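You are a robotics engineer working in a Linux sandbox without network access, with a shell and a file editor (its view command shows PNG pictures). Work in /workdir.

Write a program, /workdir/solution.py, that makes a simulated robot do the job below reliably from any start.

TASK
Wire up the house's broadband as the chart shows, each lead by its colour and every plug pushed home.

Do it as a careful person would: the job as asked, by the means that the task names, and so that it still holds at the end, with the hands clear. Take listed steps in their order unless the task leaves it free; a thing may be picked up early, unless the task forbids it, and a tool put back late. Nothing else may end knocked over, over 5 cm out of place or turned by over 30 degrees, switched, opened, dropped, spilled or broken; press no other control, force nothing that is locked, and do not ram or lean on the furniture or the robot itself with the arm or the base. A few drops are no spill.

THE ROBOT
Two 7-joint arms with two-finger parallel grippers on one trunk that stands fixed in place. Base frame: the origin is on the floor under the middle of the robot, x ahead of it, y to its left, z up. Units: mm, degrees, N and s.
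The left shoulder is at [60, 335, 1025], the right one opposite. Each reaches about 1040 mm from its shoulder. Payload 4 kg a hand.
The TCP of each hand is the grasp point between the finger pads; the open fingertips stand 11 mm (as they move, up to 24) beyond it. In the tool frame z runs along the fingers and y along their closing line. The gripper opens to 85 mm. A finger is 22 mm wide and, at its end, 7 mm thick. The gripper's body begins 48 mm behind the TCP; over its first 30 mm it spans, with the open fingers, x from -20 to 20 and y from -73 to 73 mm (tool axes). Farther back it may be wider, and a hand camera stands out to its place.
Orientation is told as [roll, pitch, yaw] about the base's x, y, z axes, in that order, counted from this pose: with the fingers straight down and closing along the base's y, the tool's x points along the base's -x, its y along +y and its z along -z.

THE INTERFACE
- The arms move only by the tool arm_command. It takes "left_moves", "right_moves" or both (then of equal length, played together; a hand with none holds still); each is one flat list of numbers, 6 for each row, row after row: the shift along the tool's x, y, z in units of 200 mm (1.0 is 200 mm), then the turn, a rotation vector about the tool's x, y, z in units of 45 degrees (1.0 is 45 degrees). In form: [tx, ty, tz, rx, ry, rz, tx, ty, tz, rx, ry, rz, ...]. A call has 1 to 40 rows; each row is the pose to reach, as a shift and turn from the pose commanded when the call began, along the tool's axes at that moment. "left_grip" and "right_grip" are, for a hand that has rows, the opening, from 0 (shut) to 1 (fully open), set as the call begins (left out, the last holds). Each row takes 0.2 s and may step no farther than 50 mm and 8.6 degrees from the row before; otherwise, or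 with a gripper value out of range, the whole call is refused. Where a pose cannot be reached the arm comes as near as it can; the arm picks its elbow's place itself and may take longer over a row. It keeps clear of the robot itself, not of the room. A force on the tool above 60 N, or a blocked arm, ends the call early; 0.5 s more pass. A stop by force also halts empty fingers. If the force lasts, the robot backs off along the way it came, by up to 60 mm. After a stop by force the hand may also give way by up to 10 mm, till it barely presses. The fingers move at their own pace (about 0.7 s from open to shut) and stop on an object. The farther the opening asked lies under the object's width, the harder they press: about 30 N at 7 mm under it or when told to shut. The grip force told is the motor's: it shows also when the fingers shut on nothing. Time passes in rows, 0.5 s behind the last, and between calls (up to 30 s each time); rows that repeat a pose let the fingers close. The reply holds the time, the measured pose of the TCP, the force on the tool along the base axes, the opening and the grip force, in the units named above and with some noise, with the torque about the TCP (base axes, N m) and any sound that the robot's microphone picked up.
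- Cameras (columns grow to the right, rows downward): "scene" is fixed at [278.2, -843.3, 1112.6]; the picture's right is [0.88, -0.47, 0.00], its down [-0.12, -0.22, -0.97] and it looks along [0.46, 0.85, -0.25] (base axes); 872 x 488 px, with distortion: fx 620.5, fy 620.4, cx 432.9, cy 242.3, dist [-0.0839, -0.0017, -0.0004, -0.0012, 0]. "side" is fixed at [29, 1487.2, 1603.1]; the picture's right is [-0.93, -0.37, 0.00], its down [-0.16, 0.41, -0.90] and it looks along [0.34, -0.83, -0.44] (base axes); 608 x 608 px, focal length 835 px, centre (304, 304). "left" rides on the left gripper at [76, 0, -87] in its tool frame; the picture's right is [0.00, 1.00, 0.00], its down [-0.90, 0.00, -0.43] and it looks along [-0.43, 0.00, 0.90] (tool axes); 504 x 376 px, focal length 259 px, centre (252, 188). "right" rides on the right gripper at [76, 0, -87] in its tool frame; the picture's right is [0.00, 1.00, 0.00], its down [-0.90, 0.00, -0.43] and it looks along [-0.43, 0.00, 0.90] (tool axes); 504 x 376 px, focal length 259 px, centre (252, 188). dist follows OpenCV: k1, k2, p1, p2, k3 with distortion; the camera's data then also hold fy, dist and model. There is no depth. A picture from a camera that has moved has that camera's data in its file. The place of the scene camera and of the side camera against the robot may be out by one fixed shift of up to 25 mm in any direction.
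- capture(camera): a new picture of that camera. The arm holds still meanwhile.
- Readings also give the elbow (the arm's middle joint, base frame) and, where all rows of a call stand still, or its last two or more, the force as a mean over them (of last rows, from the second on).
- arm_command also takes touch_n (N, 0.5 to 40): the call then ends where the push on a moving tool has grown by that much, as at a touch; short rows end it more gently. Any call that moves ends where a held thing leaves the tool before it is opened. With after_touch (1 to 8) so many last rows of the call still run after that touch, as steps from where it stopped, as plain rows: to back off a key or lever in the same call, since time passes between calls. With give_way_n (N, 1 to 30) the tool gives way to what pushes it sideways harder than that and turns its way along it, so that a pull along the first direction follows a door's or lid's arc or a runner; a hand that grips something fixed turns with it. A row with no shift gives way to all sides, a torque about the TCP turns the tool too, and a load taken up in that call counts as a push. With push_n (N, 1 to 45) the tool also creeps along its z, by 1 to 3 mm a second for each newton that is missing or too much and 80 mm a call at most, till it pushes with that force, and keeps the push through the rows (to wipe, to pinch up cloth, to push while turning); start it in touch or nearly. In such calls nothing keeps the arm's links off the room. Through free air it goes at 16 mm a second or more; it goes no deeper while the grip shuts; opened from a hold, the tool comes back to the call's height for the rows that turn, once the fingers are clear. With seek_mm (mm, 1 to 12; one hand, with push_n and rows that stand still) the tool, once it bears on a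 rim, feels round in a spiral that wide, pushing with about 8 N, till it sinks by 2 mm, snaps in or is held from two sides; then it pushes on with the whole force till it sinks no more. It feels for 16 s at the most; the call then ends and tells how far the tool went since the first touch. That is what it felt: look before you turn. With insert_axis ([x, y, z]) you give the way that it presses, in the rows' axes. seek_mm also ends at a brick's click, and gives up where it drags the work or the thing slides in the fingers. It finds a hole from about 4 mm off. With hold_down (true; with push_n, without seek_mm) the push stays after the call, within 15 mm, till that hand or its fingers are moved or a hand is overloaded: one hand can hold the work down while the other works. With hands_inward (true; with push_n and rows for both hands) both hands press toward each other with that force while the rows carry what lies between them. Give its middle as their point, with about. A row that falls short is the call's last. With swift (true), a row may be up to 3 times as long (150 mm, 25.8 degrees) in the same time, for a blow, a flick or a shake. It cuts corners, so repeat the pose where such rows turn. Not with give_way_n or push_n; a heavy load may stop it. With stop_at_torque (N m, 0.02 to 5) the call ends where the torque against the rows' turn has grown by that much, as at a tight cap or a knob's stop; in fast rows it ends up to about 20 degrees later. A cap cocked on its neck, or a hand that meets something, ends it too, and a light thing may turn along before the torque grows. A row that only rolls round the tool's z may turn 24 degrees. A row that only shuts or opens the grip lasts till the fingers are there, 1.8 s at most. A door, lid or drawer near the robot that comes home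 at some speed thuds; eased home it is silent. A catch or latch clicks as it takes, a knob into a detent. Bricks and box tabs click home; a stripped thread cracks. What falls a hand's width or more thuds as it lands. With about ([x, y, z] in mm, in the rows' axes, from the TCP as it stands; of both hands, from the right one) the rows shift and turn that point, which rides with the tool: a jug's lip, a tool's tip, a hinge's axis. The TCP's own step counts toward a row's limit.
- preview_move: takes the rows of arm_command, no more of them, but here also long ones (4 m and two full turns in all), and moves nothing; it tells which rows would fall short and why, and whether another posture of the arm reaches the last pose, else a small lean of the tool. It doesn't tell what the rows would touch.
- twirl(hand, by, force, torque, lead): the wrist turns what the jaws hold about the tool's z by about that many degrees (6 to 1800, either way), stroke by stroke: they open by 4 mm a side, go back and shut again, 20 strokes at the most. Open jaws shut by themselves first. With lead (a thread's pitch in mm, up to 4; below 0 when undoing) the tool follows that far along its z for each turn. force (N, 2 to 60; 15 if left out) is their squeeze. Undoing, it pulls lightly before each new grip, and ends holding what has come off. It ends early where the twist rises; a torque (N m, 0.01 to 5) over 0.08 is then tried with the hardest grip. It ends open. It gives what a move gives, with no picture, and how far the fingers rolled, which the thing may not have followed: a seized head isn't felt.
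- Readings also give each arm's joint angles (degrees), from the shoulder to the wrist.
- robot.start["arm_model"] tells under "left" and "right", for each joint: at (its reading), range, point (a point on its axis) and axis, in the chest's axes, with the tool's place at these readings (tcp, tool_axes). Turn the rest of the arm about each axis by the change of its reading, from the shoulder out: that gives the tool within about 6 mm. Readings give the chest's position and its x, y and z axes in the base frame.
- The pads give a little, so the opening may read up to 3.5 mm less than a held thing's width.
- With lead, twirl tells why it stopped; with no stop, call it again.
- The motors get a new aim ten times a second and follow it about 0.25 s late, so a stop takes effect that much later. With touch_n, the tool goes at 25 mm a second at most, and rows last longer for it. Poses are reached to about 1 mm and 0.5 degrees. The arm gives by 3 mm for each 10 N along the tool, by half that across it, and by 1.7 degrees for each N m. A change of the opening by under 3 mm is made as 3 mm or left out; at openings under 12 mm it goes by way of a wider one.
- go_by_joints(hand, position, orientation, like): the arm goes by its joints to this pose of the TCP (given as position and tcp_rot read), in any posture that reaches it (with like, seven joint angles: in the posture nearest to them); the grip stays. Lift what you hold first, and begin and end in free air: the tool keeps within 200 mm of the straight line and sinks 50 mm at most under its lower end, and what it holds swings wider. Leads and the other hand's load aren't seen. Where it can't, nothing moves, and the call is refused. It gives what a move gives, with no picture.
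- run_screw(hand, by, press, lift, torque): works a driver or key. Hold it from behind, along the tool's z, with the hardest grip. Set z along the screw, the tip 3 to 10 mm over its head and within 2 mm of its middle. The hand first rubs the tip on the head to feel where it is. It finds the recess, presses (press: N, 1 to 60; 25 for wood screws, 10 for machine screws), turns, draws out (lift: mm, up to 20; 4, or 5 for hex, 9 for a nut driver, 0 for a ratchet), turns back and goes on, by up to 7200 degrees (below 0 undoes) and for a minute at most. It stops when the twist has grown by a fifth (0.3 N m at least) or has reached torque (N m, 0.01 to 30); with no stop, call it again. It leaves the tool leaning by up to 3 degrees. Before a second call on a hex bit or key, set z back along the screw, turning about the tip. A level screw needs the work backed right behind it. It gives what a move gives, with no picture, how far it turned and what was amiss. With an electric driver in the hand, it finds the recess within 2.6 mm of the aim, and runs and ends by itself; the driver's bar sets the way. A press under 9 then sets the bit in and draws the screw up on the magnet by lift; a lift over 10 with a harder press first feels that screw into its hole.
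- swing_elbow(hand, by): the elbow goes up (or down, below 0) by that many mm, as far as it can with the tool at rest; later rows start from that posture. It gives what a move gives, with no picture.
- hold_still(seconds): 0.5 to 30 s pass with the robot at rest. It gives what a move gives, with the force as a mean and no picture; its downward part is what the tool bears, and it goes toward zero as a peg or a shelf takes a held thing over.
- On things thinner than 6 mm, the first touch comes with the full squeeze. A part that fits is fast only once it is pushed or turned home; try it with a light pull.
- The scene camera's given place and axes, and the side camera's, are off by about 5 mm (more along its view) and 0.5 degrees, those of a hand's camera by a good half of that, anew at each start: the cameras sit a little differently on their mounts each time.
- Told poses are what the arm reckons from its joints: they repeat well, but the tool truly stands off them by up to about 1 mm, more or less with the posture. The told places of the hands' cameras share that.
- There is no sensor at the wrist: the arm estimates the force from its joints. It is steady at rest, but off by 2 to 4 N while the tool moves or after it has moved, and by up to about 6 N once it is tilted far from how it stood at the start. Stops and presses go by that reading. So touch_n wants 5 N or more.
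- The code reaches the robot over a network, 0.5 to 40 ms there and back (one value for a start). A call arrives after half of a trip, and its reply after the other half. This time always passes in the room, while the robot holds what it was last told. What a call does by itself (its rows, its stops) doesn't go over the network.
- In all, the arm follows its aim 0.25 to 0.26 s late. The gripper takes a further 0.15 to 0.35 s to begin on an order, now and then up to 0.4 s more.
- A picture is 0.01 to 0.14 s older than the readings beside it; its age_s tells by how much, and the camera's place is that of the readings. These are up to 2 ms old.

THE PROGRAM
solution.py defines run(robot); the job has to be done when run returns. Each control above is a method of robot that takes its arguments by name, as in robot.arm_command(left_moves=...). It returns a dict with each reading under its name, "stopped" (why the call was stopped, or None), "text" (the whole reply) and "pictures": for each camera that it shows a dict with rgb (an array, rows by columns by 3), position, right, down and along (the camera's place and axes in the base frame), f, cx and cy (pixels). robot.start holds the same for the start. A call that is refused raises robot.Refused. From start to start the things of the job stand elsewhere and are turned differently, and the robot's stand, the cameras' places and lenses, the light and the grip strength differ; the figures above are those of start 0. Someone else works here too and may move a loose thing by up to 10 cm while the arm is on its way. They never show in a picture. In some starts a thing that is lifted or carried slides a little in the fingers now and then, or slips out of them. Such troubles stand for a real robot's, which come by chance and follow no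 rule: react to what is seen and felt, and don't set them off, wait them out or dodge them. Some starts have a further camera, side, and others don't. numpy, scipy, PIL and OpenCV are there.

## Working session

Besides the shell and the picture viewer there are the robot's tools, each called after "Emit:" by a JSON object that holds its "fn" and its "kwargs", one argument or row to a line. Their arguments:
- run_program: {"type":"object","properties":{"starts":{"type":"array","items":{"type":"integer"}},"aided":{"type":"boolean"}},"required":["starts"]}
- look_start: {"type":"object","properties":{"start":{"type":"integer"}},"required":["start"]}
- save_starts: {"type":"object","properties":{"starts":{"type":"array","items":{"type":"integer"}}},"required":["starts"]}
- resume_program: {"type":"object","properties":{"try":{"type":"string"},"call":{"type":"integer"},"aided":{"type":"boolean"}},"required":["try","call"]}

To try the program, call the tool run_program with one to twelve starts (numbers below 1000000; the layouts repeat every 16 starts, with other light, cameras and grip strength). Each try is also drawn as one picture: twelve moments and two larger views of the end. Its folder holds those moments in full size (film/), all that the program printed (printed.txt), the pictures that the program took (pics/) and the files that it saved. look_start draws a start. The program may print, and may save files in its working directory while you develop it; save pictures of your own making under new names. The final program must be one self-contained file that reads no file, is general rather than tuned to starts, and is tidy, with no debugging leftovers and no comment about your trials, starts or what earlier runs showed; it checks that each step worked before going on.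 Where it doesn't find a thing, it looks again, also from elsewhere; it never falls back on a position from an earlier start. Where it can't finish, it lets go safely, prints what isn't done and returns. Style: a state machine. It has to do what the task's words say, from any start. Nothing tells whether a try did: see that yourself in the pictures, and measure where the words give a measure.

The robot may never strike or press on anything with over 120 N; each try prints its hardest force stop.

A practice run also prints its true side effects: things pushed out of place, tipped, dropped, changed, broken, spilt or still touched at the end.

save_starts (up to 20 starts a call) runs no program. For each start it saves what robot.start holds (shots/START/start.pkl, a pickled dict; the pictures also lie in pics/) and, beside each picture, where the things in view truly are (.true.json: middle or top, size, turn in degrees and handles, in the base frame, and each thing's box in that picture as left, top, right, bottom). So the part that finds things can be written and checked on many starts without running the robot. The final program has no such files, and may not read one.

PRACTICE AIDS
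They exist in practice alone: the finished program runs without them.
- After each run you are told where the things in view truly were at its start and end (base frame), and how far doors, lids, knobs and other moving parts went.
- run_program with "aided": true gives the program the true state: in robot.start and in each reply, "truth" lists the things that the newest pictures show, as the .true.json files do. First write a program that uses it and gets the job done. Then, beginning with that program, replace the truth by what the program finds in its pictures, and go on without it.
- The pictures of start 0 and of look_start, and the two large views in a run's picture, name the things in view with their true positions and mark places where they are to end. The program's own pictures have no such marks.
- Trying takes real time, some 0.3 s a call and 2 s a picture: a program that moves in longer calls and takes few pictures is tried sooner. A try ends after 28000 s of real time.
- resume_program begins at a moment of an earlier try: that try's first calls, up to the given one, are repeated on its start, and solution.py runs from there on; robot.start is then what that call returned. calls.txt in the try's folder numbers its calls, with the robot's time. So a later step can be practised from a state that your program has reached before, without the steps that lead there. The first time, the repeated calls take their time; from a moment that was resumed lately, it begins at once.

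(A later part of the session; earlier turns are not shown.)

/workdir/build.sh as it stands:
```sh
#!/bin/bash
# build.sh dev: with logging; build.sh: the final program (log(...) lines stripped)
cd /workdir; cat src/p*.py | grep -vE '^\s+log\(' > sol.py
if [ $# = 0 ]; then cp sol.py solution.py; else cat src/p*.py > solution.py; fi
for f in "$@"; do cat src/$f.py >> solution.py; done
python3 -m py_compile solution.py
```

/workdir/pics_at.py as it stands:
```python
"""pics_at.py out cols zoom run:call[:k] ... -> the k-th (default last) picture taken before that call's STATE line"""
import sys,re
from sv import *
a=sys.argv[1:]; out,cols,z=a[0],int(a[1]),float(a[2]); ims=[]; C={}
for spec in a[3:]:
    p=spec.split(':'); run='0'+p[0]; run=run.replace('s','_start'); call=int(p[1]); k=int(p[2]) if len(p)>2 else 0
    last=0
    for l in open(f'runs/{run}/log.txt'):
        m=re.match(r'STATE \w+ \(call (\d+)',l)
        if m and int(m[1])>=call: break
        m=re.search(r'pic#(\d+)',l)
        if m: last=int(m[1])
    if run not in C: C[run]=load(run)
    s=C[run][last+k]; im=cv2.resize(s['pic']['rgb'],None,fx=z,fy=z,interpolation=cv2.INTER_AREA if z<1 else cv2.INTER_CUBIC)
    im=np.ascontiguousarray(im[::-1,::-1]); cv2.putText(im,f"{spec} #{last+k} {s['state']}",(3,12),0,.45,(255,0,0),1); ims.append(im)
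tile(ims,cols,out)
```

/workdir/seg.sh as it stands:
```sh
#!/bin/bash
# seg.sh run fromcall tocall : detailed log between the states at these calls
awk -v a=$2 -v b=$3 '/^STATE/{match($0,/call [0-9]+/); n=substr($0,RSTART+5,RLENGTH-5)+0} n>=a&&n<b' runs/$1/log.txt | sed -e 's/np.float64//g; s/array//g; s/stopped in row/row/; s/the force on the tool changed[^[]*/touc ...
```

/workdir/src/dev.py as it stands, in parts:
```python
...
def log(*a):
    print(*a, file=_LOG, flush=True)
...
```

```bash
cd /workdir && grep -E "^STATE (grasp|hoist|set_down|withdraw|lower)|^HELD|^HOME|SETBACK|^INS.*yellow|NOTE" runs/015_start73/log.txt | awk '{ if ($1=="INS") printf "[%s,%s %s/%s] ", $3,$4,$6,$7; else print "\n" $0 }' | grep -v '^$' | cut -c1-330 | head -40; grep -A8 "STATE hoist" runs/015_start73/log.txt | cut -c1-170
```

```text
STATE grasp (call 55) yellow s3 [634.6 245.5 744.6] y21 p-0 r-0 hold0 hp-18 sw0 l0   t231
STATE hoist (call 58)  t236
STATE set_down (call 60)  t265
STATE lower (call 61)  t266
STATE grasp (call 73) yellow s3 [634.8 297.2 744.6] y-43 p0 r-0 hold0 hp-18 sw0 l0   t286
HELD yellow [0.3 0.6 0.2] 1.0 0.96
[0,1 8.7/9] [0,1 6.1/9] [0,1 5.3/14] [0,1 4.5/19] [0,1 0.9/17] 
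HOME yellow short -0.1 [13.1  1.7  1. ]
STATE grasp (call 99) yellow s0 [627.5 224.  745.4] y32 p-1 r-17 hold1 hp-18 sw0 l-17   t319
STATE set_down (call 102)  t324
STATE lower (call 103)  t327
STATE grasp (call 115) yellow s0 [607.8 197.8 747.9] y19 p1 r-32 hold1 hp-18 sw0 l-24   t345
HELD yellow [0.7 0.6 0.5] 0.0 0.93
[0,1 9.1/9] [0,1 8.9/14] [0,1 8.7/23] [0,3 8.6/9] [0,3 8.4/15] [0,3 8.3/18] [0,3 8.1/25] [0,-1 10.0/16] [0,-1 9.7/21] [2,1 11.1/15] [2,1 11.0/21] [-2,1 11.3/13] [-2,1 11.1/20] [0,5 11.4/14] [0,5 11.2/19] [0,-3 10.3/14] [0,-3 10.2/19] 
SETBACK the plug doesn't enter its socket
STATE withdraw (call 162)  t391
STATE set_down (call 164)  t393
STATE lower (call 165)  t395
STATE grasp (call 177) yellow s0 [631.  254.3 746.7] y42 p1 r-18 hold0 hp-18 sw0 l-17   t414
STATE set_down (call 180)  t419
STATE lower (call 181)  t422
STATE grasp (call 193) yellow s0 [631.  206.9 747.1] y20 p0 r-21 hold1 hp-18 sw0 l-24   t441
HELD yellow [0.  0.7 0. ] 1.2 0.92
[0,1 8.2/7] [0,1 5.1/8] [0,1 4.6/13] [0,1 4.2/16] [0,1 2.9/21] [0,1 2.7/26] [0,1 -1.8/23] 
HOME yellow short -2.0 [14.8  1.7  1. ]
STATE grasp (call 222) green s5 [ 800.9 -358.8  746.7] y-3 p-0 r-0 hold0 hp-18 sw0 l0   t479
HELD green [ 0.  -0.3  0. ] 0.2 0.91
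HOME green short -1.9 [14.5 -0.1  1.1]
STATE grasp (call 249) green s6 [ 610.5 -270.5  746.7] y-40 p-0 r-0 hold0 hp-18 sw0 l0   t515
HELD green [ 0.4 -0.4  0.3] 0.5 0.9
HOME green short -2.7 [14.4 -0.9  0.2]
STATE grasp (call 276) blue s4 [ 679.5 -454.6  746.7] y11 p-0 r-0 hold0 hp-18 sw0 l0   t547
HELD blue [-0.4 -0.6 -0.2] -1.1 0.95
HOME blue short -0.6 [12.4 -1.3  0. ]
NOTE cap
STATE hoist (call 58)  t236
   [258.3] l n29 [ 781.   422.2 1248.6] y0.3 p-54.3 l0.0 F[ 1.   3.8 -2.6] w12.9 j[ -45   42  -81   62 -117  -54  -25] {'touch_n': 12}  
   [264.8] l n30 [624.8 292.  893.5] y0.4 p-18.8 l0.2 F[1.3 2.2 0.7] w12.9 j[ -31   49  -64   96 -116  -55  -54]   
STATE set_down (call 60)  t265
   [266.5] l n6 [621.3 301.4 796.3] y0.4 p-18.4 l-0.1 F[1.3 2.4 0.6] w12.9 j[ -30   57  -57  101 -103  -46  -64]   
STATE lower (call 61)  t266
   [268.6] l n7 [622.1 301.3 766.5] y0.4 p-18.5 l-0.1 F[ 0.1  2.8 -0.4] w12.9 j[-28  59 -54 102 -99 -44 -68] {'touch_n': 6}  
STATE release (call 62)  t269
   [269.9] l n2 [622.  301.3 766.6] y0.3 p-18.5 l-0.1 F[-0.3  2.8 -0.3] w26.1 j   
```

View /workdir/runs/015_start73/film.png

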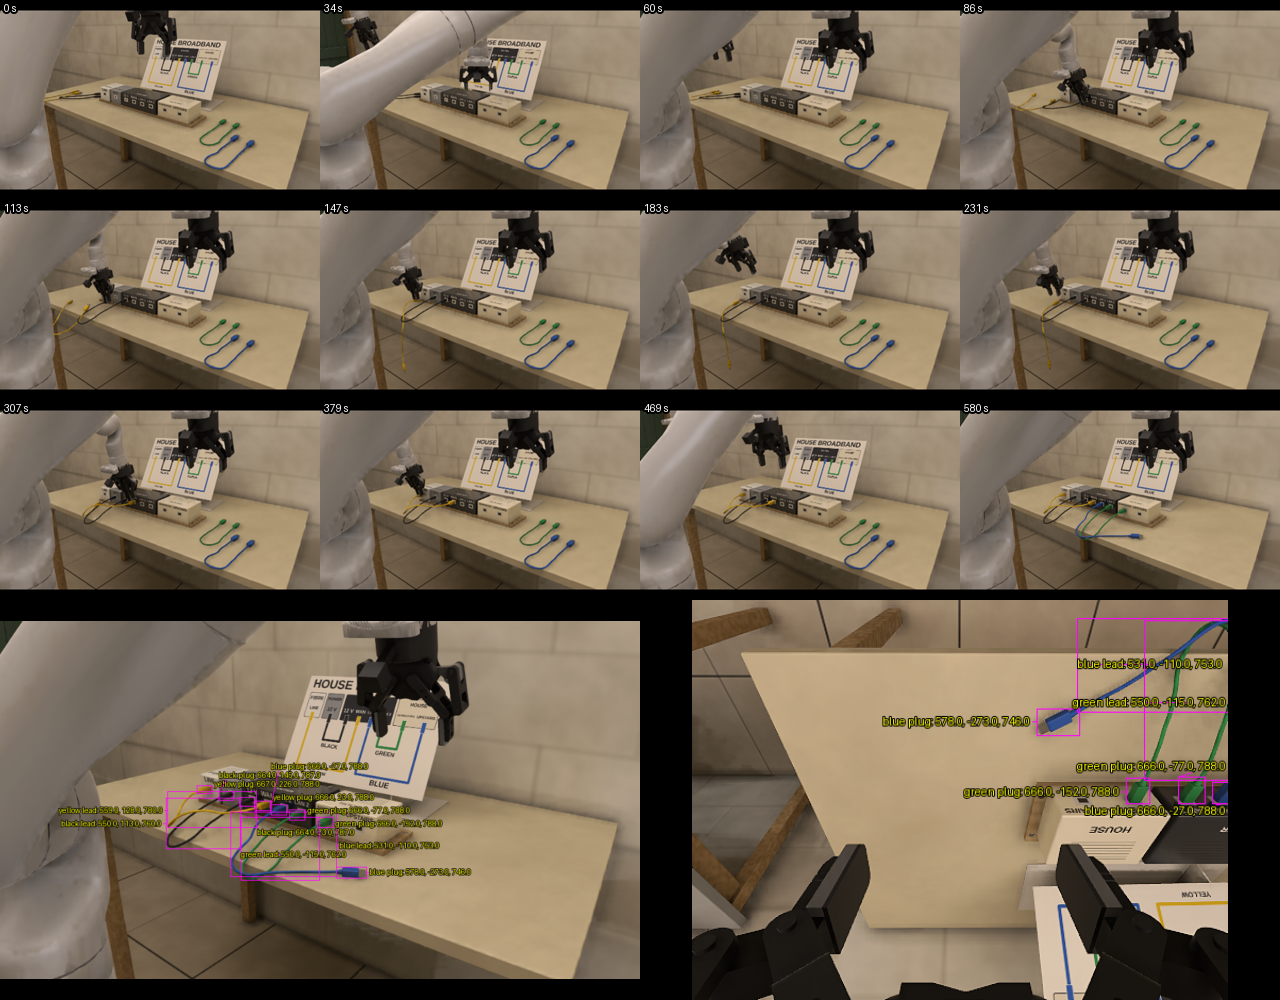

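```bash
cd /workdir; ./build.sh dev && cp -r src src_016
```

```text
(no output)
```

Emit:
{"fn": "run_program", "kwargs": {
  "starts": [153,169,97,113,98,100,104,107,109,110,111,102]
}}

```text
start 153: the program ran to its end; ended at 476 s after 320 calls; force stops 0; side effects: none; picture: runs/016_start153/film.png
truly, at the start (base frame, mm): yellow lead middle [566.0, 513.0, 744.0]; yellow plug middle [691.0, 517.0, 746.0], turned -101.0 degrees; yellow plug middle [679.0, 473.0, 747.0], turned -92.0 degrees; black lead middle [635.0, 422.0, 746.0]; black plug middle [747.0, 372.0, 746.0], turned -125.0 degrees; black plug middle [714.0, 330.0, 746.0], turned -127.0 degrees; blue lead middle [568.0, -463.0, 743.0]; blue plug middle [692.0, -450.0, 746.0], turned -98.0 degrees; blue plug middle [684.0, -507.0, 746.0], turned -98.0 degrees; green lead middle [680.0, -381.0, 743.0]; green plug middle [802.0, -359.0, 746.0], turned -94.0 degrees; green plug middle [799.0, -417.0, 746.0], turned -94.0 degrees
truly, at the end (base frame, mm): yellow lead middle [558.0, 123.0, 765.0]; yellow plug middle [667.0, 226.0, 788.0], turned -90.0 degrees; yellow plug middle [666.0, 23.0, 788.0], turned -90.0 degrees; black lead middle [550.0, 113.0, 762.0]; black plug middle [665.0, 145.0, 788.0], turned -90.0 degrees; black plug middle [665.0, 73.0, 788.0], turned -90.0 degrees; blue lead middle [557.0, -126.0, 767.0]; blue plug middle [666.0, -27.0, 788.0], turned -90.0 degrees; blue plug middle [666.0, -224.0, 788.0], turned -90.0 degrees; green lead middle [550.0, -115.0, 761.0]; green plug middle [666.0, -77.0, 788.0], turned -90.0 degrees; green plug middle [666.0, -152.0, 788.0], turned -90.0 degrees
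green: LAN 2 to DOWNSTAIRS
blue: LAN 1 to UPSTAIRS
yellow: LINE to WAN
black: POWER 12 V to ROUTER 12 V
all plugs are home

start 169: the program ran to its end; ended at 691 s after 471 calls; force stops 0; side effects: none; picture: runs/016_start169/film.png
truly, at the start (base frame, mm): yellow lead middle [566.0, 513.0, 744.0]; yellow plug middle [691.0, 517.0, 746.0], turned -101.0 degrees; yellow plug middle [679.0, 473.0, 747.0], turned -92.0 degrees; black lead middle [635.0, 422.0, 746.0]; black plug middle [747.0, 372.0, 746.0], turned -125.0 degrees; black plug middle [714.0, 330.0, 746.0], turned -127.0 degrees; blue lead middle [568.0, -463.0, 743.0]; blue plug middle [692.0, -450.0, 746.0], turned -98.0 degrees; blue plug middle [684.0, -507.0, 746.0], turned -98.0 degrees; green lead middle [680.0, -381.0, 743.0]; green plug middle [802.0, -359.0, 746.0], turned -94.0 degrees; green plug middle [799.0, -417.0, 746.0], turned -94.0 degrees
truly, at the end (base frame, mm): yellow lead middle [559.0, 124.0, 766.0]; yellow plug middle [667.0, 226.0, 788.0], turned -90.0 degrees; yellow plug middle [666.0, 23.0, 788.0], turned -90.0 degrees; black lead middle [550.0, 114.0, 762.0]; black plug middle [665.0, 145.0, 788.0], turned -90.0 degrees; black plug middle [665.0, 73.0, 787.0], turned -90.0 degrees; blue lead middle [557.0, -125.0, 767.0]; blue plug middle [666.0, -27.0, 788.0], turned -90.0 degrees; blue plug middle [666.0, -224.0, 788.0], turned -90.0 degrees; green lead middle [550.0, -114.0, 761.0]; green plug middle [666.0, -77.0, 788.0], turned -90.0 degrees; green plug middle [666.0, -152.0, 788.0], turned -90.0 degrees
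green: LAN 2 to DOWNSTAIRS
blue: LAN 1 to UPSTAIRS
yellow: LINE to WAN
black: POWER 12 V to ROUTER 12 V
insert (yellow): the plug doesn't snap home
inspect (yellow): the plug is no longer where it was seen
inspect (yellow): the two views of the plug don't agree
inspect (yellow): the plug is no longer where it was seen
all plugs are home

start 97: the program ran to its end; ended at 501 s after 329 calls; force stops 0; side effects: none; picture: runs/016_start97/film.png
truly, at the start (base frame, mm): yellow lead middle [566.0, 484.0, 743.0]; yellow plug middle [687.0, 458.0, 746.0], turned -115.0 degrees; yellow plug middle [662.0, 406.0, 746.0], turned -115.0 degrees; black lead middle [677.0, 444.0, 749.0]; black plug middle [798.0, 447.0, 746.0], turned -103.0 degrees; black plug middle [785.0, 391.0, 746.0], turned -103.0 degrees; blue lead middle [733.0, -483.0, 743.0]; blue plug middle [821.0, -395.0, 746.0], turned -59.0 degrees; blue plug middle [851.0, -445.0, 746.0], turned -59.0 degrees; green lead middle [681.0, -355.0, 743.0]; green plug middle [779.0, -279.0, 746.0], turned -66.0 degrees; green plug middle [803.0, -333.0, 746.0], turned -66.0 degrees
truly, at the end (base frame, mm): yellow lead middle [557.0, 174.0, 774.0]; yellow plug middle [666.0, 73.0, 788.0], turned 90.0 degrees; yellow plug middle [667.0, 276.0, 788.0], turned 90.0 degrees; black lead middle [550.0, 157.0, 763.0]; black plug middle [665.0, 195.0, 788.0], turned -91.0 degrees; black plug middle [665.0, 123.0, 788.0], turned -90.0 degrees; blue lead middle [557.0, -76.0, 767.0]; blue plug middle [666.0, 23.0, 788.0], turned -90.0 degrees; blue plug middle [666.0, -174.0, 788.0], turned -90.0 degrees; green lead middle [550.0, -66.0, 761.0]; green plug middle [666.0, -27.0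, 788.0], turned -90.0 degrees; green plug middle [666.0, -102.0, 788.0], turned -90.0 degrees
green: LAN 2 to DOWNSTAIRS
blue: LAN 1 to UPSTAIRS
yellow: LINE to WAN
black: POWER 12 V to ROUTER 12 V
all plugs are home

start 113: the program ran to its end; ended at 469 s after 315 calls; force stops 0; side effects: none; picture: runs/016_start113/film.png
truly, at the start (base frame, mm): yellow lead middle [566.0, 484.0, 743.0]; yellow plug middle [687.0, 458.0, 746.0], turned -115.0 degrees; yellow plug middle [662.0, 406.0, 746.0], turned -115.0 degrees; black lead middle [677.0, 444.0, 749.0]; black plug middle [798.0, 447.0, 746.0], turned -103.0 degrees; black plug middle [785.0, 391.0, 746.0], turned -103.0 degrees; blue lead middle [733.0, -483.0, 743.0]; blue plug middle [821.0, -395.0, 746.0], turned -59.0 degrees; blue plug middle [851.0, -445.0, 746.0], turned -59.0 degrees; green lead middle [681.0, -355.0, 743.0]; green plug middle [779.0, -279.0, 746.0], turned -66.0 degrees; green plug middle [803.0, -333.0, 746.0], turned -66.0 degrees
truly, at the end (base frame, mm): yellow lead middle [557.0, 173.0, 770.0]; yellow plug middle [667.0, 276.0, 788.0], turned -90.0 degrees; yellow plug middle [666.0, 73.0, 788.0], turned -90.0 degrees; black lead middle [551.0, 157.0, 762.0]; black plug middle [665.0, 195.0, 788.0], turned -90.0 degrees; black plug middle [665.0, 123.0, 788.0], turned -90.0 degrees; blue lead middle [557.0, -76.0, 767.0]; blue plug middle [666.0, 23.0, 788.0], turned -90.0 degrees; blue plug middle [666.0, -174.0, 788.0], turned -90.0 degrees; green lead middle [550.0, -66.0, 761.0]; green plug middle [666.0, -27.0, 788.0], turned -90.0 degrees; green plug middle [666.0, -102.0, 788.0], turned -90.0 degrees
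green: LAN 2 to DOWNSTAIRS
blue: LAN 1 to UPSTAIRS
yellow: LINE to WAN
black: POWER 12 V to ROUTER 12 V
all plugs are home

start 98: the program ran to its end; ended at 436 s after 298 calls; force stops 0; side effects: none; picture: runs/016_start98/film.png
truly, at the start (base frame, mm): yellow lead middle [606.0, 356.0, 743.0]; yellow plug middle [715.0, 417.0, 746.0], turned -74.0 degrees; yellow plug middle [731.0, 361.0, 746.0], turned -74.0 degrees; black lead middle [661.0, 206.0, 743.0]; black plug middle [747.0, 294.0, 746.0], turned -58.0 degrees; black plug middle [778.0, 245.0, 746.0], turned -58.0 degrees; blue lead middle [742.0, -617.0, 743.0]; blue plug middle [826.0, -525.0, 746.0], turned -56.0 degrees; blue plug middle [858.0, -574.0, 746.0], turned -56.0 degrees; green lead middle [593.0, -478.0, 743.0]; green plug middle [712.0, -443.0, 746.0], turned -87.0 degrees; green plug middle [714.0, -501.0, 746.0], turned -88.0 degrees
truly, at the end (base frame, mm): yellow lead middle [558.0, 23.0, 767.0]; yellow plug middle [667.0, 125.0, 788.0], turned -90.0 degrees; yellow plug middle [666.0, -77.0, 788.0], turned -90.0 degrees; black lead middle [550.0, 7.0, 761.0]; black plug middle [665.0, 45.0, 787.0], turned -90.0 degrees; black plug middle [665.0, -27.0, 788.0], turned -90.0 degrees; blue lead middle [557.0, -226.0, 767.0]; blue plug middle [666.0, -127.0, 788.0], turned -90.0 degrees; blue plug middle [666.0, -324.0, 788.0], turned -90.0 degrees; green lead middle [550.0, -214.0, 761.0]; green plug middle [666.0, -177.0, 788.0], turned -90.0 degrees; green plug middle [666.0, -252.0, 788.0], turned -90.0 degrees
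green: LAN 2 to DOWNSTAIRS
blue: LAN 1 to UPSTAIRS
yellow: LINE to WAN
black: POWER 12 V to ROUTER 12 V
all plugs are home

start 100: the program ran to its end; ended at 434 s after 297 calls; force stops 0; side effects: none; picture: runs/016_start100/film.png
truly, at the start (base frame, mm): yellow lead middle [558.0, 453.0, 743.0]; yellow plug middle [674.0, 500.0, 746.0], turned -81.0 degrees; yellow plug middle [682.0, 443.0, 746.0], turned -81.0 degrees; black lead middle [643.0, 383.0, 743.0]; black plug middle [765.0, 387.0, 746.0], turned -102.0 degrees; black plug middle [753.0, 330.0, 746.0], turned -102.0 degrees; blue lead middle [711.0, -472.0, 743.0]; blue plug middle [824.0, -419.0, 746.0], turned -79.0 degrees; blue plug middle [835.0, -476.0, 746.0], turned -79.0 degrees; green lead middle [772.0, -344.0, 743.0]; green plug middle [879.0, -281.0, 746.0], turned -73.0 degrees; green plug middle [896.0, -336.0, 746.0], turned -73.0 degrees
truly, at the end (base frame, mm): yellow lead middle [558.0, 124.0, 767.0]; yellow plug middle [667.0, 226.0, 788.0], turned -90.0 degrees; yellow plug middle [666.0, 23.0, 788.0], turned -90.0 degrees; black lead middle [550.0, 108.0, 761.0]; black plug middle [665.0, 145.0, 788.0], turned -90.0 degrees; black plug middle [665.0, 73.0, 788.0], turned -90.0 degrees; blue lead middle [557.0, -126.0, 767.0]; blue plug middle [666.0, -27.0, 788.0], turned -90.0 degrees; blue plug middle [666.0, -224.0, 788.0], turned -90.0 degrees; green lead middle [550.0, -117.0, 761.0]; green plug middle [666.0, -77.0, 788.0], turned -90.0 degrees; green plug middle [666.0, -152.0, 788.0], turned -90.0 degrees
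green: LAN 2 to DOWNSTAIRS
blue: LAN 1 to UPSTAIRS
yellow: LINE to WAN
black: POWER 12 V to ROUTER 12 V
all plugs are home

start 104: the program ran to its end; ended at 434 s after 294 calls; force stops 0; side effects: none; picture: runs/016_start104/film.png
truly, at the start (base frame, mm): yellow lead middle [695.0, 505.0, 743.0]; yellow plug middle [820.0, 498.0, 746.0], turned -107.0 degrees; yellow plug middle [803.0, 442.0, 746.0], turned -107.0 degrees; black lead middle [688.0, 312.0, 743.0]; black plug middle [781.0, 384.0, 746.0], turned -58.0 degrees; black plug middle [812.0, 334.0, 746.0], turned -58.0 degrees; blue lead middle [544.0, -416.0, 743.0]; blue plug middle [665.0, -446.0, 746.0], turned -119.0 degrees; blue plug middle [637.0, -497.0, 746.0], turned -119.0 degrees; green lead middle [566.0, -324.0, 743.0]; green plug middle [688.0, -305.0, 746.0], turned -94.0 degrees; green plug middle [684.0, -363.0, 746.0], turned -94.0 degrees
truly, at the end (base frame, mm): yellow lead middle [558.0, 125.0, 767.0]; yellow plug middle [666.0, 226.0, 788.0], turned -90.0 degrees; yellow plug middle [666.0, 23.0, 788.0], turned -90.0 degrees; black lead middle [551.0, 122.0, 761.0]; black plug middle [665.0, 145.0, 788.0], turned -90.0 degrees; black plug middle [665.0, 73.0, 787.0], turned -90.0 degrees; blue lead middle [557.0, -125.0, 767.0]; blue plug middle [666.0, -27.0, 788.0], turned -90.0 degrees; blue plug middle [666.0, -224.0, 788.0], turned -90.0 degrees; green lead middle [550.0, -114.0, 761.0]; green plug middle [666.0, -77.0, 788.0], turned -90.0 degrees; green plug middle [666.0, -152.0, 788.0], turned -90.0 degrees
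green: LAN 2 to DOWNSTAIRS
blue: LAN 1 to UPSTAIRS
yellow: LINE to WAN
black: POWER 12 V to ROUTER 12 V
all plugs are home

start 107: the program ran to its end; ended at 443 s after 305 calls; force stops 0; side effects: none; picture: runs/016_start107/film.png
truly, at the start (base frame, mm): yellow lead middle [644.0, 341.0, 743.0]; yellow plug middle [751.0, 405.0, 746.0], turned -72.0 degrees; yellow plug middle [768.0, 350.0, 746.0], turned -72.0 degrees; black lead middle [724.0, 300.0, 743.0]; black plug middle [849.0, 311.0, 746.0], turned -125.0 degrees; black plug middle [816.0, 263.0, 746.0], turned -125.0 degrees; blue lead middle [779.0, -522.0, 743.0]; blue plug middle [881.0, -446.0, 746.0], turned -74.0 degrees; blue plug middle [897.0, -502.0, 746.0], turned -74.0 degrees; green lead middle [605.0, -442.0, 743.0]; green plug middle [729.0, -439.0, 746.0], turned -102.0 degrees; green plug middle [717.0, -495.0, 746.0], turned -102.0 degrees
truly, at the end (base frame, mm): yellow lead middle [558.0, 24.0, 766.0]; yellow plug middle [666.0, 126.0, 788.0], turned -90.0 degrees; yellow plug middle [666.0, -77.0, 788.0], turned -90.0 degrees; black lead middle [567.0, -37.0, 766.0]; black plug middle [665.0, 45.0, 788.0], turned -90.0 degrees; black plug middle [665.0, -27.0, 788.0], turned -90.0 degrees; blue lead middle [558.0, -232.0, 767.0]; blue plug middle [666.0, -127.0, 788.0], turned -90.0 degrees; blue plug middle [666.0, -324.0, 788.0], turned -90.0 degrees; green lead middle [550.0, -214.0, 761.0]; green plug middle [666.0, -177.0, 788.0], turned -90.0 degrees; green plug middle [666.0, -252.0, 788.0], turned -90.0 degrees
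green: LAN 2 to DOWNSTAIRS
blue: LAN 1 to UPSTAIRS
yellow: LINE to WAN
black: POWER 12 V to ROUTER 12 V
all plugs are home

start 109: the program ran to its end; ended at 503 s after 335 calls; force stops 0; side effects: none; picture: runs/016_start109/film.png
truly, at the start (base frame, mm): yellow lead middle [748.0, 602.0, 743.0]; yellow plug middle [865.0, 561.0, 746.0], turned -123.0 degrees; yellow plug middle [834.0, 512.0, 746.0], turned -123.0 degrees; black lead middle [621.0, 381.0, 743.0]; black plug middle [734.0, 428.0, 746.0], turned -81.0 degrees; black plug middle [743.0, 371.0, 746.0], turned -81.0 degrees; blue lead middle [650.0, -413.0, 743.0]; blue plug middle [774.0, -424.0, 746.0], turned -108.0 degrees; blue plug middle [756.0, -479.0, 746.0], turned -108.0 degrees; green lead middle [734.0, -257.0, 743.0]; green plug middle [863.0, -258.0, 746.0], turned -123.0 degrees; green plug middle [831.0, -307.0, 746.0], turned -123.0 degrees
truly, at the end (base frame, mm): yellow lead middle [558.0, 174.0, 767.0]; yellow plug middle [666.0, 276.0, 788.0], turned -90.0 degrees; yellow plug middle [666.0, 73.0, 788.0], turned -90.0 degrees; black lead middle [550.0, 158.0, 760.0]; black plug middle [665.0, 195.0, 788.0], turned -90.0 degrees; black plug middle [665.0, 123.0, 787.0], turned -90.0 degrees; blue lead middle [557.0, -75.0, 767.0]; blue plug middle [666.0, 23.0, 788.0], turned -90.0 degrees; blue plug middle [666.0, -174.0, 788.0], turned -90.0 degrees; green lead middle [557.0, -97.0, 764.0]; green plug middle [666.0, -27.0, 788.0], turned -90.0 degrees; green plug middle [666.0, -102.0, 788.0], turned -90.0 degrees
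green: LAN 2 to DOWNSTAIRS
blue: LAN 1 to UPSTAIRS
yellow: LINE to WAN
black: POWER 12 V to ROUTER 12 V
carry (green): the plug has slid in the fingers
carry (green): the plug has slid in the fingers
all plugs are home

start 110: the program ran to its end; ended at 436 s after 300 calls; force stops 0; side effects: none; picture: runs/016_start110/film.png
truly, at the start (base frame, mm): yellow lead middle [776.0, 427.0, 743.0]; yellow plug middle [872.0, 488.0, 746.0], turned -56.0 degrees; yellow plug middle [904.0, 439.0, 746.0], turned -56.0 degrees; black lead middle [604.0, 293.0, 743.0]; black plug middle [683.0, 386.0, 747.0], turned -54.0 degrees; black plug middle [717.0, 339.0, 746.0], turned -54.0 degrees; blue lead middle [767.0, -542.0, 743.0]; blue plug middle [845.0, -445.0, 746.0], turned -52.0 degrees; blue plug middle [880.0, -491.0, 746.0], turned -52.0 degrees; green lead middle [542.0, -343.0, 743.0]; green plug middle [664.0, -316.0, 746.0], turned -91.0 degrees; green plug middle [663.0, -374.0, 746.0], turned -91.0 degrees
truly, at the end (base frame, mm): yellow lead middle [559.0, 135.0, 767.0]; yellow plug middle [666.0, 226.0, 788.0], turned -90.0 degrees; yellow plug middle [666.0, 23.0, 788.0], turned -90.0 degrees; black lead middle [550.0, 108.0, 761.0]; black plug middle [665.0, 145.0, 788.0], turned -90.0 degrees; black plug middle [665.0, 73.0, 788.0], turned -90.0 degrees; blue lead middle [557.0, -126.0, 767.0]; blue plug middle [666.0, -27.0, 788.0], turned -90.0 degrees; blue plug middle [666.0, -224.0, 788.0], turned -90.0 degrees; green lead middle [550.0, -114.0, 761.0]; green plug middle [666.0, -77.0, 788.0], turned -90.0 degrees; green plug middle [666.0, -152.0, 788.0], turned -90.0 degrees
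green: LAN 2 to DOWNSTAIRS
blue: LAN 1 to UPSTAIRS
yellow: LINE to WAN
black: POWER 12 V to ROUTER 12 V
all plugs are home

start 111: the program ran to its end; ended at 422 s after 297 calls; force stops 0; side effects: none; picture: runs/016_start111/film.png
truly, at the start (base frame, mm): yellow lead middle [650.0, 473.0, 743.0]; yellow plug middle [775.0, 472.0, 746.0], turned -104.0 degrees; yellow plug middle [761.0, 416.0, 746.0], turned -104.0 degrees; black lead middle [627.0, 364.0, 743.0]; black plug middle [750.0, 369.0, 746.0], turned -101.0 degrees; black plug middle [738.0, 312.0, 746.0], turned -101.0 degrees; blue lead middle [747.0, -411.0, 743.0]; blue plug middle [867.0, -381.0, 746.0], turned -89.0 degrees; blue plug middle [868.0, -439.0, 746.0], turned -89.0 degrees; green lead middle [505.0, -241.0, 741.0]; green plug middle [626.0, -213.0, 746.0], turned -90.0 degrees; green plug middle [625.0, -271.0, 746.0], turned -90.0 degrees
truly, at the end (base frame, mm): yellow lead middle [558.0, 124.0, 767.0]; yellow plug middle [667.0, 226.0, 788.0], turned -90.0 degrees; yellow plug middle [666.0, 23.0, 788.0], turned -90.0 degrees; black lead middle [550.0, 107.0, 761.0]; black plug middle [665.0, 145.0, 788.0], turned -90.0 degrees; black plug middle [665.0, 73.0, 788.0], turned -90.0 degrees; blue lead middle [557.0, -126.0, 766.0]; blue plug middle [666.0, -27.0, 788.0], turned -90.0 degrees; blue plug middle [666.0, -224.0, 788.0], turned -90.0 degrees; green lead middle [550.0, -114.0, 761.0]; green plug middle [666.0, -77.0, 788.0], turned -90.0 degrees; green plug middle [666.0, -152.0, 788.0], turned -90.0 degrees
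green: LAN 2 to DOWNSTAIRS
blue: LAN 1 to UPSTAIRS
yellow: LINE to WAN
black: POWER 12 V to ROUTER 12 V
all plugs are home

start 102: the program ran to its end; ended at 606 s after 423 calls; force stops 0; side effects: none; picture: runs/016_start102/film.png
truly, at the start (base frame, mm): yellow lead middle [795.0, 222.0, 783.0]; yellow plug middle [864.0, 309.0, 746.0], turned -56.0 degrees; yellow plug middle [897.0, 261.0, 746.0], turned -56.0 degrees; black lead middle [570.0, 372.0, 743.0]; black plug middle [684.0, 325.0, 746.0], turned -126.0 degrees; black plug middle [649.0, 278.0, 746.0], turned -126.0 degrees; blue lead middle [754.0, -445.0, 743.0]; blue plug middle [863.0, -384.0, 746.0], turned -74.0 degrees; blue plug middle [878.0, -440.0, 746.0], turned -74.0 degrees; green lead middle [611.0, -417.0, 744.0]; green plug middle [730.0, -380.0, 746.0], turned -86.0 degrees; green plug middle [733.0, -437.0, 747.0], turned -87.0 degrees
truly, at the end (base frame, mm): yellow lead middle [559.0, 79.0, 768.0]; yellow plug middle [666.0, -27.0, 788.0], turned 90.0 degrees; yellow plug middle [666.0, 176.0, 788.0], turned 90.0 degrees; black lead middle [550.0, 57.0, 761.0]; black plug middle [665.0, 95.0, 788.0], turned -90.0 degrees; black plug middle [665.0, 23.0, 788.0], turned -90.0 degrees; blue lead middle [557.0, -176.0, 767.0]; blue plug middle [666.0, -77.0, 788.0], turned -90.0 degrees; blue plug middle [666.0, -274.0, 788.0], turned -90.0 degrees; green lead middle [550.0, -164.0, 761.0]; green plug middle [666.0, -127.0, 788.0], turned -90.0 degrees; green plug middle [666.0, -202.0, 788.0], turned -90.0 degrees
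green: LAN 2 to DOWNSTAIRS
blue: LAN 1 to UPSTAIRS
yellow: LINE to WAN
black: POWER 12 V to ROUTER 12 V
insert (yellow): the plug doesn't enter its socket
carry (yellow): the plug has slid in the fingers
carry (green): the plug has slid in the fingers
secure (green): the right hand stopped 3 mm off its aim
all plugs are home
```

```bash
cd /workdir; cat > lh.sh <<'EOF'
#!/bin/bash
grep -E "^STATE (grasp|hoist|set_down|withdraw|sweep|find_cable)|^HELD|^HOME|SETBACK|^INS|NOTE" runs/$1/log.txt | awk '{ if ($1=="INS") printf "[%s,%s %s/%s] ", $3,$4,$6,$7; else print "\n" $0 }' | grep -v '^$' | sed 's/STATE //; s/  */ /g' | cut -c1-${2:-300}
EOF
chmod +x lh.sh; ./lh.sh 016_start169 | grep -n "" | sed -n 5,42p; echo; ./lh.sh 016_start102 | sed -n 9,45p; grep -B6 -A6 "stopped 3 mm" runs/016_start102/log.txt | cut -c1-220
```

```text
5:grasp (call 64) yellow s3 [642.8 282.9 746.1] y32 p-0 r0 hold2 hp-10 sw0 l0 t109
6:HELD yellow [-0.5 0.3 -0.3] -0.0 0.96
7:[0,1 8.8/10] [0,1 7.7/15] [0,1 7.5/20] [0,3 8.4/8] [0,3 7.7/12] [0,3 7.5/19] [0,-1 8.1/6] [0,-1 6.1/8] [0,-1 5.9/14] [0,-1 5.6/21] [2,1 8.0/7] [2,1 5.4/8] [2,1 5.0/14] [2,1 4.9/20] [2,1 4.7/25] [2,1 4.4/31] [2,1 4.0/36] [2,1 3.8/40] [2,1 3.5/40] [2,1 3.2/40] [2,1 3.0/40] [2,1 2.7/41] [2,1 2.5/40] [2
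8:SETBACK the plug doesn't snap home
9:withdraw (call 109) t152
10:set_down (call 111) t156
11:SETBACK the plug is no longer where it was seen
12:SETBACK the two views of the plug don't agree
13:SETBACK the plug is no longer where it was seen
14:find_cable (call 194) t297
15:grasp (call 196) yellow s3 [642.6 327.7 745.9] y60 p0 r0 hold5 hp-10 sw0 l0 move t302
16:set_down (call 199) t308
17:grasp (call 212) yellow s3 [633.7 472.1 747.5] y44 p5 r5 hold1 hp-14 sw0 l0 t337
18:HELD yellow [-0.2 0.6 -0.2] 1.0 0.95
19:[0,1 7.5/8] [0,1 5.2/7] [0,1 4.2/12] [0,1 3.8/17] [0,1 3.6/22] [0,1 2.5/26] [0,1 2.3/33] [0,1 2.2/38] [0,1 2.0/40] [0,1 1.9/41] [0,1 -2.7/39] 
20:HOME yellow short -2.7 [22.7 0.9 0. ]
21:grasp (call 243) black s1 [543.2 183.8 746.7] y56 p3 r2 hold2 hp-10 sw0 l0 t377
22:set_down (call 246) t382
23:grasp (call 259) black s1 [635. 206. 746.1] y9 p0 r0 hold0 hp-18 sw0 l0 t403
24:HELD black [-0.6 0.2 -0.4] -0.7 0.97
25:[0,1 5.5/7] [0,1 3.8/10] [0,1 2.0/14] [0,1 0.1/15] [0,1 -1.7/17] 
26:HOME black short -1.9 [13.9 1.4 -0.4]
27:grasp (call 285) yellow s0 [613.5 253. 746.1] y54 p-0 r-0 hold0 hp-18 sw0 l0 t435
28:HELD yellow [0.1 0.1 0.1] -0.6 0.9
29:[0,1 6.6/5] [0,1 5.7/9] [0,1 4.7/15] [0,1 3.3/19] [0,1 -0.5/16] 
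30:HOME yellow short -0.6 [12.8 0.9 0.1]
31:grasp (call 312) green s5 [ 800.7 -358.6 746.2] y-4 p0 r-0 hold0 hp-18 sw-0 l0 t470
32:HELD green [0.4 0.1 0.3] 1.3 0.85
33:[0,1 7.1/5] [0,1 4.9/7] [0,1 3.8/10] [0,1 2.3/13] [0,1 -0.2/14] [0,1 -1.9/18] 
34:HOME green short -2.1 [13.9 0.1 1. ]
35:grasp (call 339) green s6 [ 604.2 -253.1 746.2] y-38 p0 r-0 hold0 hp-18 sw0 l0 t507
36:HELD green [0.2 0.2 0.1] 1.9 0.8
37:[0,1 8.1/6] [0,1 5.0/8] [0,1 4.4/11] [0,1 3.5/15] [0,1 3.3/21] [0,1 0.0/19] 
38:HOME green short -1.4 [13.6 -0.4 0.6]
39:grasp (call 366) blue s4 [ 680.6 -454.7 746.2] y11 p-0 r-0 hold0 hp-18 sw-0 l0 t540
40:HELD blue [ 0.1 -0.1 0.1] -1.6 0.92
41:[0,1 7.1/4] [0,1 5.0/7] [0,1 4.0/11] [0,1 2.1/13] [0,1 -0.1/15] 
42:HOME blue short -1.2 [12.3 0. 0.8]

grasp (call 89) yellow s3 [863.5 307.3 745.4] y34 p-0 r-0 hold0 hp-23 sw-12 l0 move t135
set_down (call 92) t140
grasp (call 105) yellow s3 [709.9 269.1 748.7] y2 p-4 r13 hold0 hp-23 sw-24 l12 t162
HELD yellow [-1. -0.3 -0.7] 3.3 0.95
[0,1 11.5/15] [0,1 8.4/14] [0,1 8.2/20] [0,3 9.5/9] [0,3 8.5/15] [0,3 8.3/21] [0,-1 14.1/16] [0,-1 13.9/23] [2,1 9.2/5] [2,1 8.4/8] [2,1 7.6/12] [2,1 7.4/17] [2,1 6.6/23] [-2,1 15.5/18] [-2,1 15.4/23] [0,5 15.4/19] [0,-3 14.6/20] 
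SETBACK the plug doesn't enter its socket
withdraw (call 154) t216
set_down (call 156) t218
grasp (call 169) yellow s3 [602.4 198.1 747.8] y-25 p3 r16 hold0 hp-14 sw-0 l17 t242
HELD yellow [-0.1 -0.4 -0.1] 1.8 0.95
[0,1 8.2/9] [0,1 5.9/11] [0,1 5.8/16] [0,1 5.6/22] [0,3 8.0/6] [0,3 5.3/10] [0,3 5.2/15] [0,3 5.0/21] [0,3 4.8/25] [0,3 4.8/31] [0,3 1.0/24] [0,3 -2.3/28] 
HOME yellow short -2.3 [14.1 0.2 2.9]
grasp (call 205) yellow s0 [657.2 208.9 748.5] y44 p12 r-2 hold1 hp-18 sw-12 l0 t285
HELD yellow [ 4.8 -0.6 3.2] 14.0 0.8
SETBACK the plug has slid in the fingers
set_down (call 212) t295
grasp (call 225) yellow s0 [632.9 149.3 749.2] y28 p15 r2 hold1 hp-4 sw0 l0 t318
HELD yellow [ 0.4 -0.9 0.4] 1.5 0.86
[0,1 7.5/6] [0,1 5.5/8] [0,1 4.7/13] [0,1 3.7/16] [0,1 0.8/17] [0,1 -0.6/20] 
HOME yellow short -0.9 [14.7 -0.4 0.2]
grasp (call 253) green s5 [ 728.9 -379.6 746.5] y4 p-0 r-0 hold0 hp-18 sw0 l0 t356
HELD green [0.2 0. 0.1] 1.4 0.86
[0,1 6.9/6] [0,1 5.4/9] [0,1 3.8/11] [0,1 3.4/16] [0,1 0.3/16] 
HOME green short -1.1 [12.3 -0.3 0.2]
grasp (call 278) green s6 [ 692.7 -434.3 746.5] y-53 p-0 r0 hold2 hp-10 sw0 l0 t390
HELD green [0.4 0.2 0.4] 6.9 0.81
SETBACK the plug has slid in the fingers
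set_down (call 283) t401
grasp (call 296) green s6 [ 634.7 -259.1 746.5] y-13 p0 r-0 hold0 hp-18 sw-0 l0 t424
HELD green [0.5 0.3 0.4] 1.9 0.78
[0,1 8.0/8] [0,1 5.7/11] [0,1 4.5/13] [0,1 3.4/16] [0,1 0.3/15] 
HOME green short -0.7 [12.8 -0.1 0.5]
grasp (call 322) blue s4 [ 861.8 -384. 746.5] y13 p-0 r-0 hold0 hp-23 sw0 l0 t455
HELD blue [0.3 0. 0.2] -1.5 0.91
[0,1 6.4/4] [0,1 4.8/7] [0,1 3.3/12] [0,1 2.9/16] [0,1 0.6/17] [0,1 -1.2/19] 
HOME blue short -1.4 [14.8 0. 0.6]
grasp (call 349) blue s7 [ 590.4 -291.9 746.5] y-45 p-0 r0 hold0 hp-18 sw0 l0 t493
SECURED blue 7 [ 656.6 -274.3  809.7]
   [522.2] r n2 [ 656.6 -274.3  809.8] y0.0 p-17.8 l-0.3 F[-0.6 -2.4  0.9] w24.8 j   
   [523.6] r n4 [ 658.5 -274.4  853.5] y0.1 p-18.1 l0.2 F[ 0.5 -0.3  1. ] w24.8 j   
STATE secure (call 372)  t524
   [525.2] r n2 [ 656.6 -203.5  852.8] y0.1 p-18.2 l0.2 F[ 0.4 -0.7  1.6] w24.8 j   
   [528.3] r n9 [ 656.2 -199.9  810. ] y0.1 p-17.9 l-0.3 F[ 1.7 -1.1  0.9] w24.8 j[ -14   58  -55   89 -109  -52  -64] {'touch_n': 6}  
SETBACK the right hand stopped 3 mm off its aim
STATE recover (call 374)  t528
   [529.6] r n2 [ 656.1 -200.   809.1] y0.1 p-17.9 l-0.3 F[ 2.2 -2.3  1.2] w32.7 j   
   [532.8] r n2 [ 656.3 -200.8  875.8] y0.0 p-17.9 l-0.3 F[-0.9 -2.2  2.4] w32.7 j {'touch_n': 10}  
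STATE survey (call 376)  t533
STATE secure (call 376)  t533
   [533.8] r n2 [ 656.5 -126.6  853.5] y0.0 p-18.0 l0.1 F[ 1.5 -0.6  0.3] w24.8 j   
```

```bash
cd /workdir && ./seg.sh 016_start169 111 199 150 | grep -E "STATE (inspect|find|grasp)|SETBACK|fit\[[0-9]+, " | cut -c1-140; python3 pics_at.py view/a.png 3 1.1 16s169:118 16s169:120 16s169:134 16s169:152 16s169:155 16s169:174 16s169:195 16s169:205 16s169:236
```

```text
STATE inspect (call 132) yellow s3 [561.1 292.2 747.2] y-159 p2 r-9 hold0 hp-18 sw0 l0 back t194
SETBACK the plug is no longer where it was seen
STATE inspect (call 152) yellow s3 [650.2 341.1 749.6] y57 p-8 r10 hold0 hp-28 sw0 l0 move t227
 fit[42, 43] yellow [646.2 335.5 753.6] y31.4 p-23.6 r12.7 q0.63 None
SETBACK the two views of the plug don't agree
STATE inspect (call 174) yellow s3 [542.9 274.7 748.6] y52 p-2 r17 hold0 hp-18 sw0 l17 move t264
SETBACK the plug is no longer where it was seen
STATE find_cable (call 194) t297
STATE grasp (call 196) yellow s3 [642.6 327.7 745.9] y60 p0 r0 hold5 hp-10 sw0 l0 move t302
```

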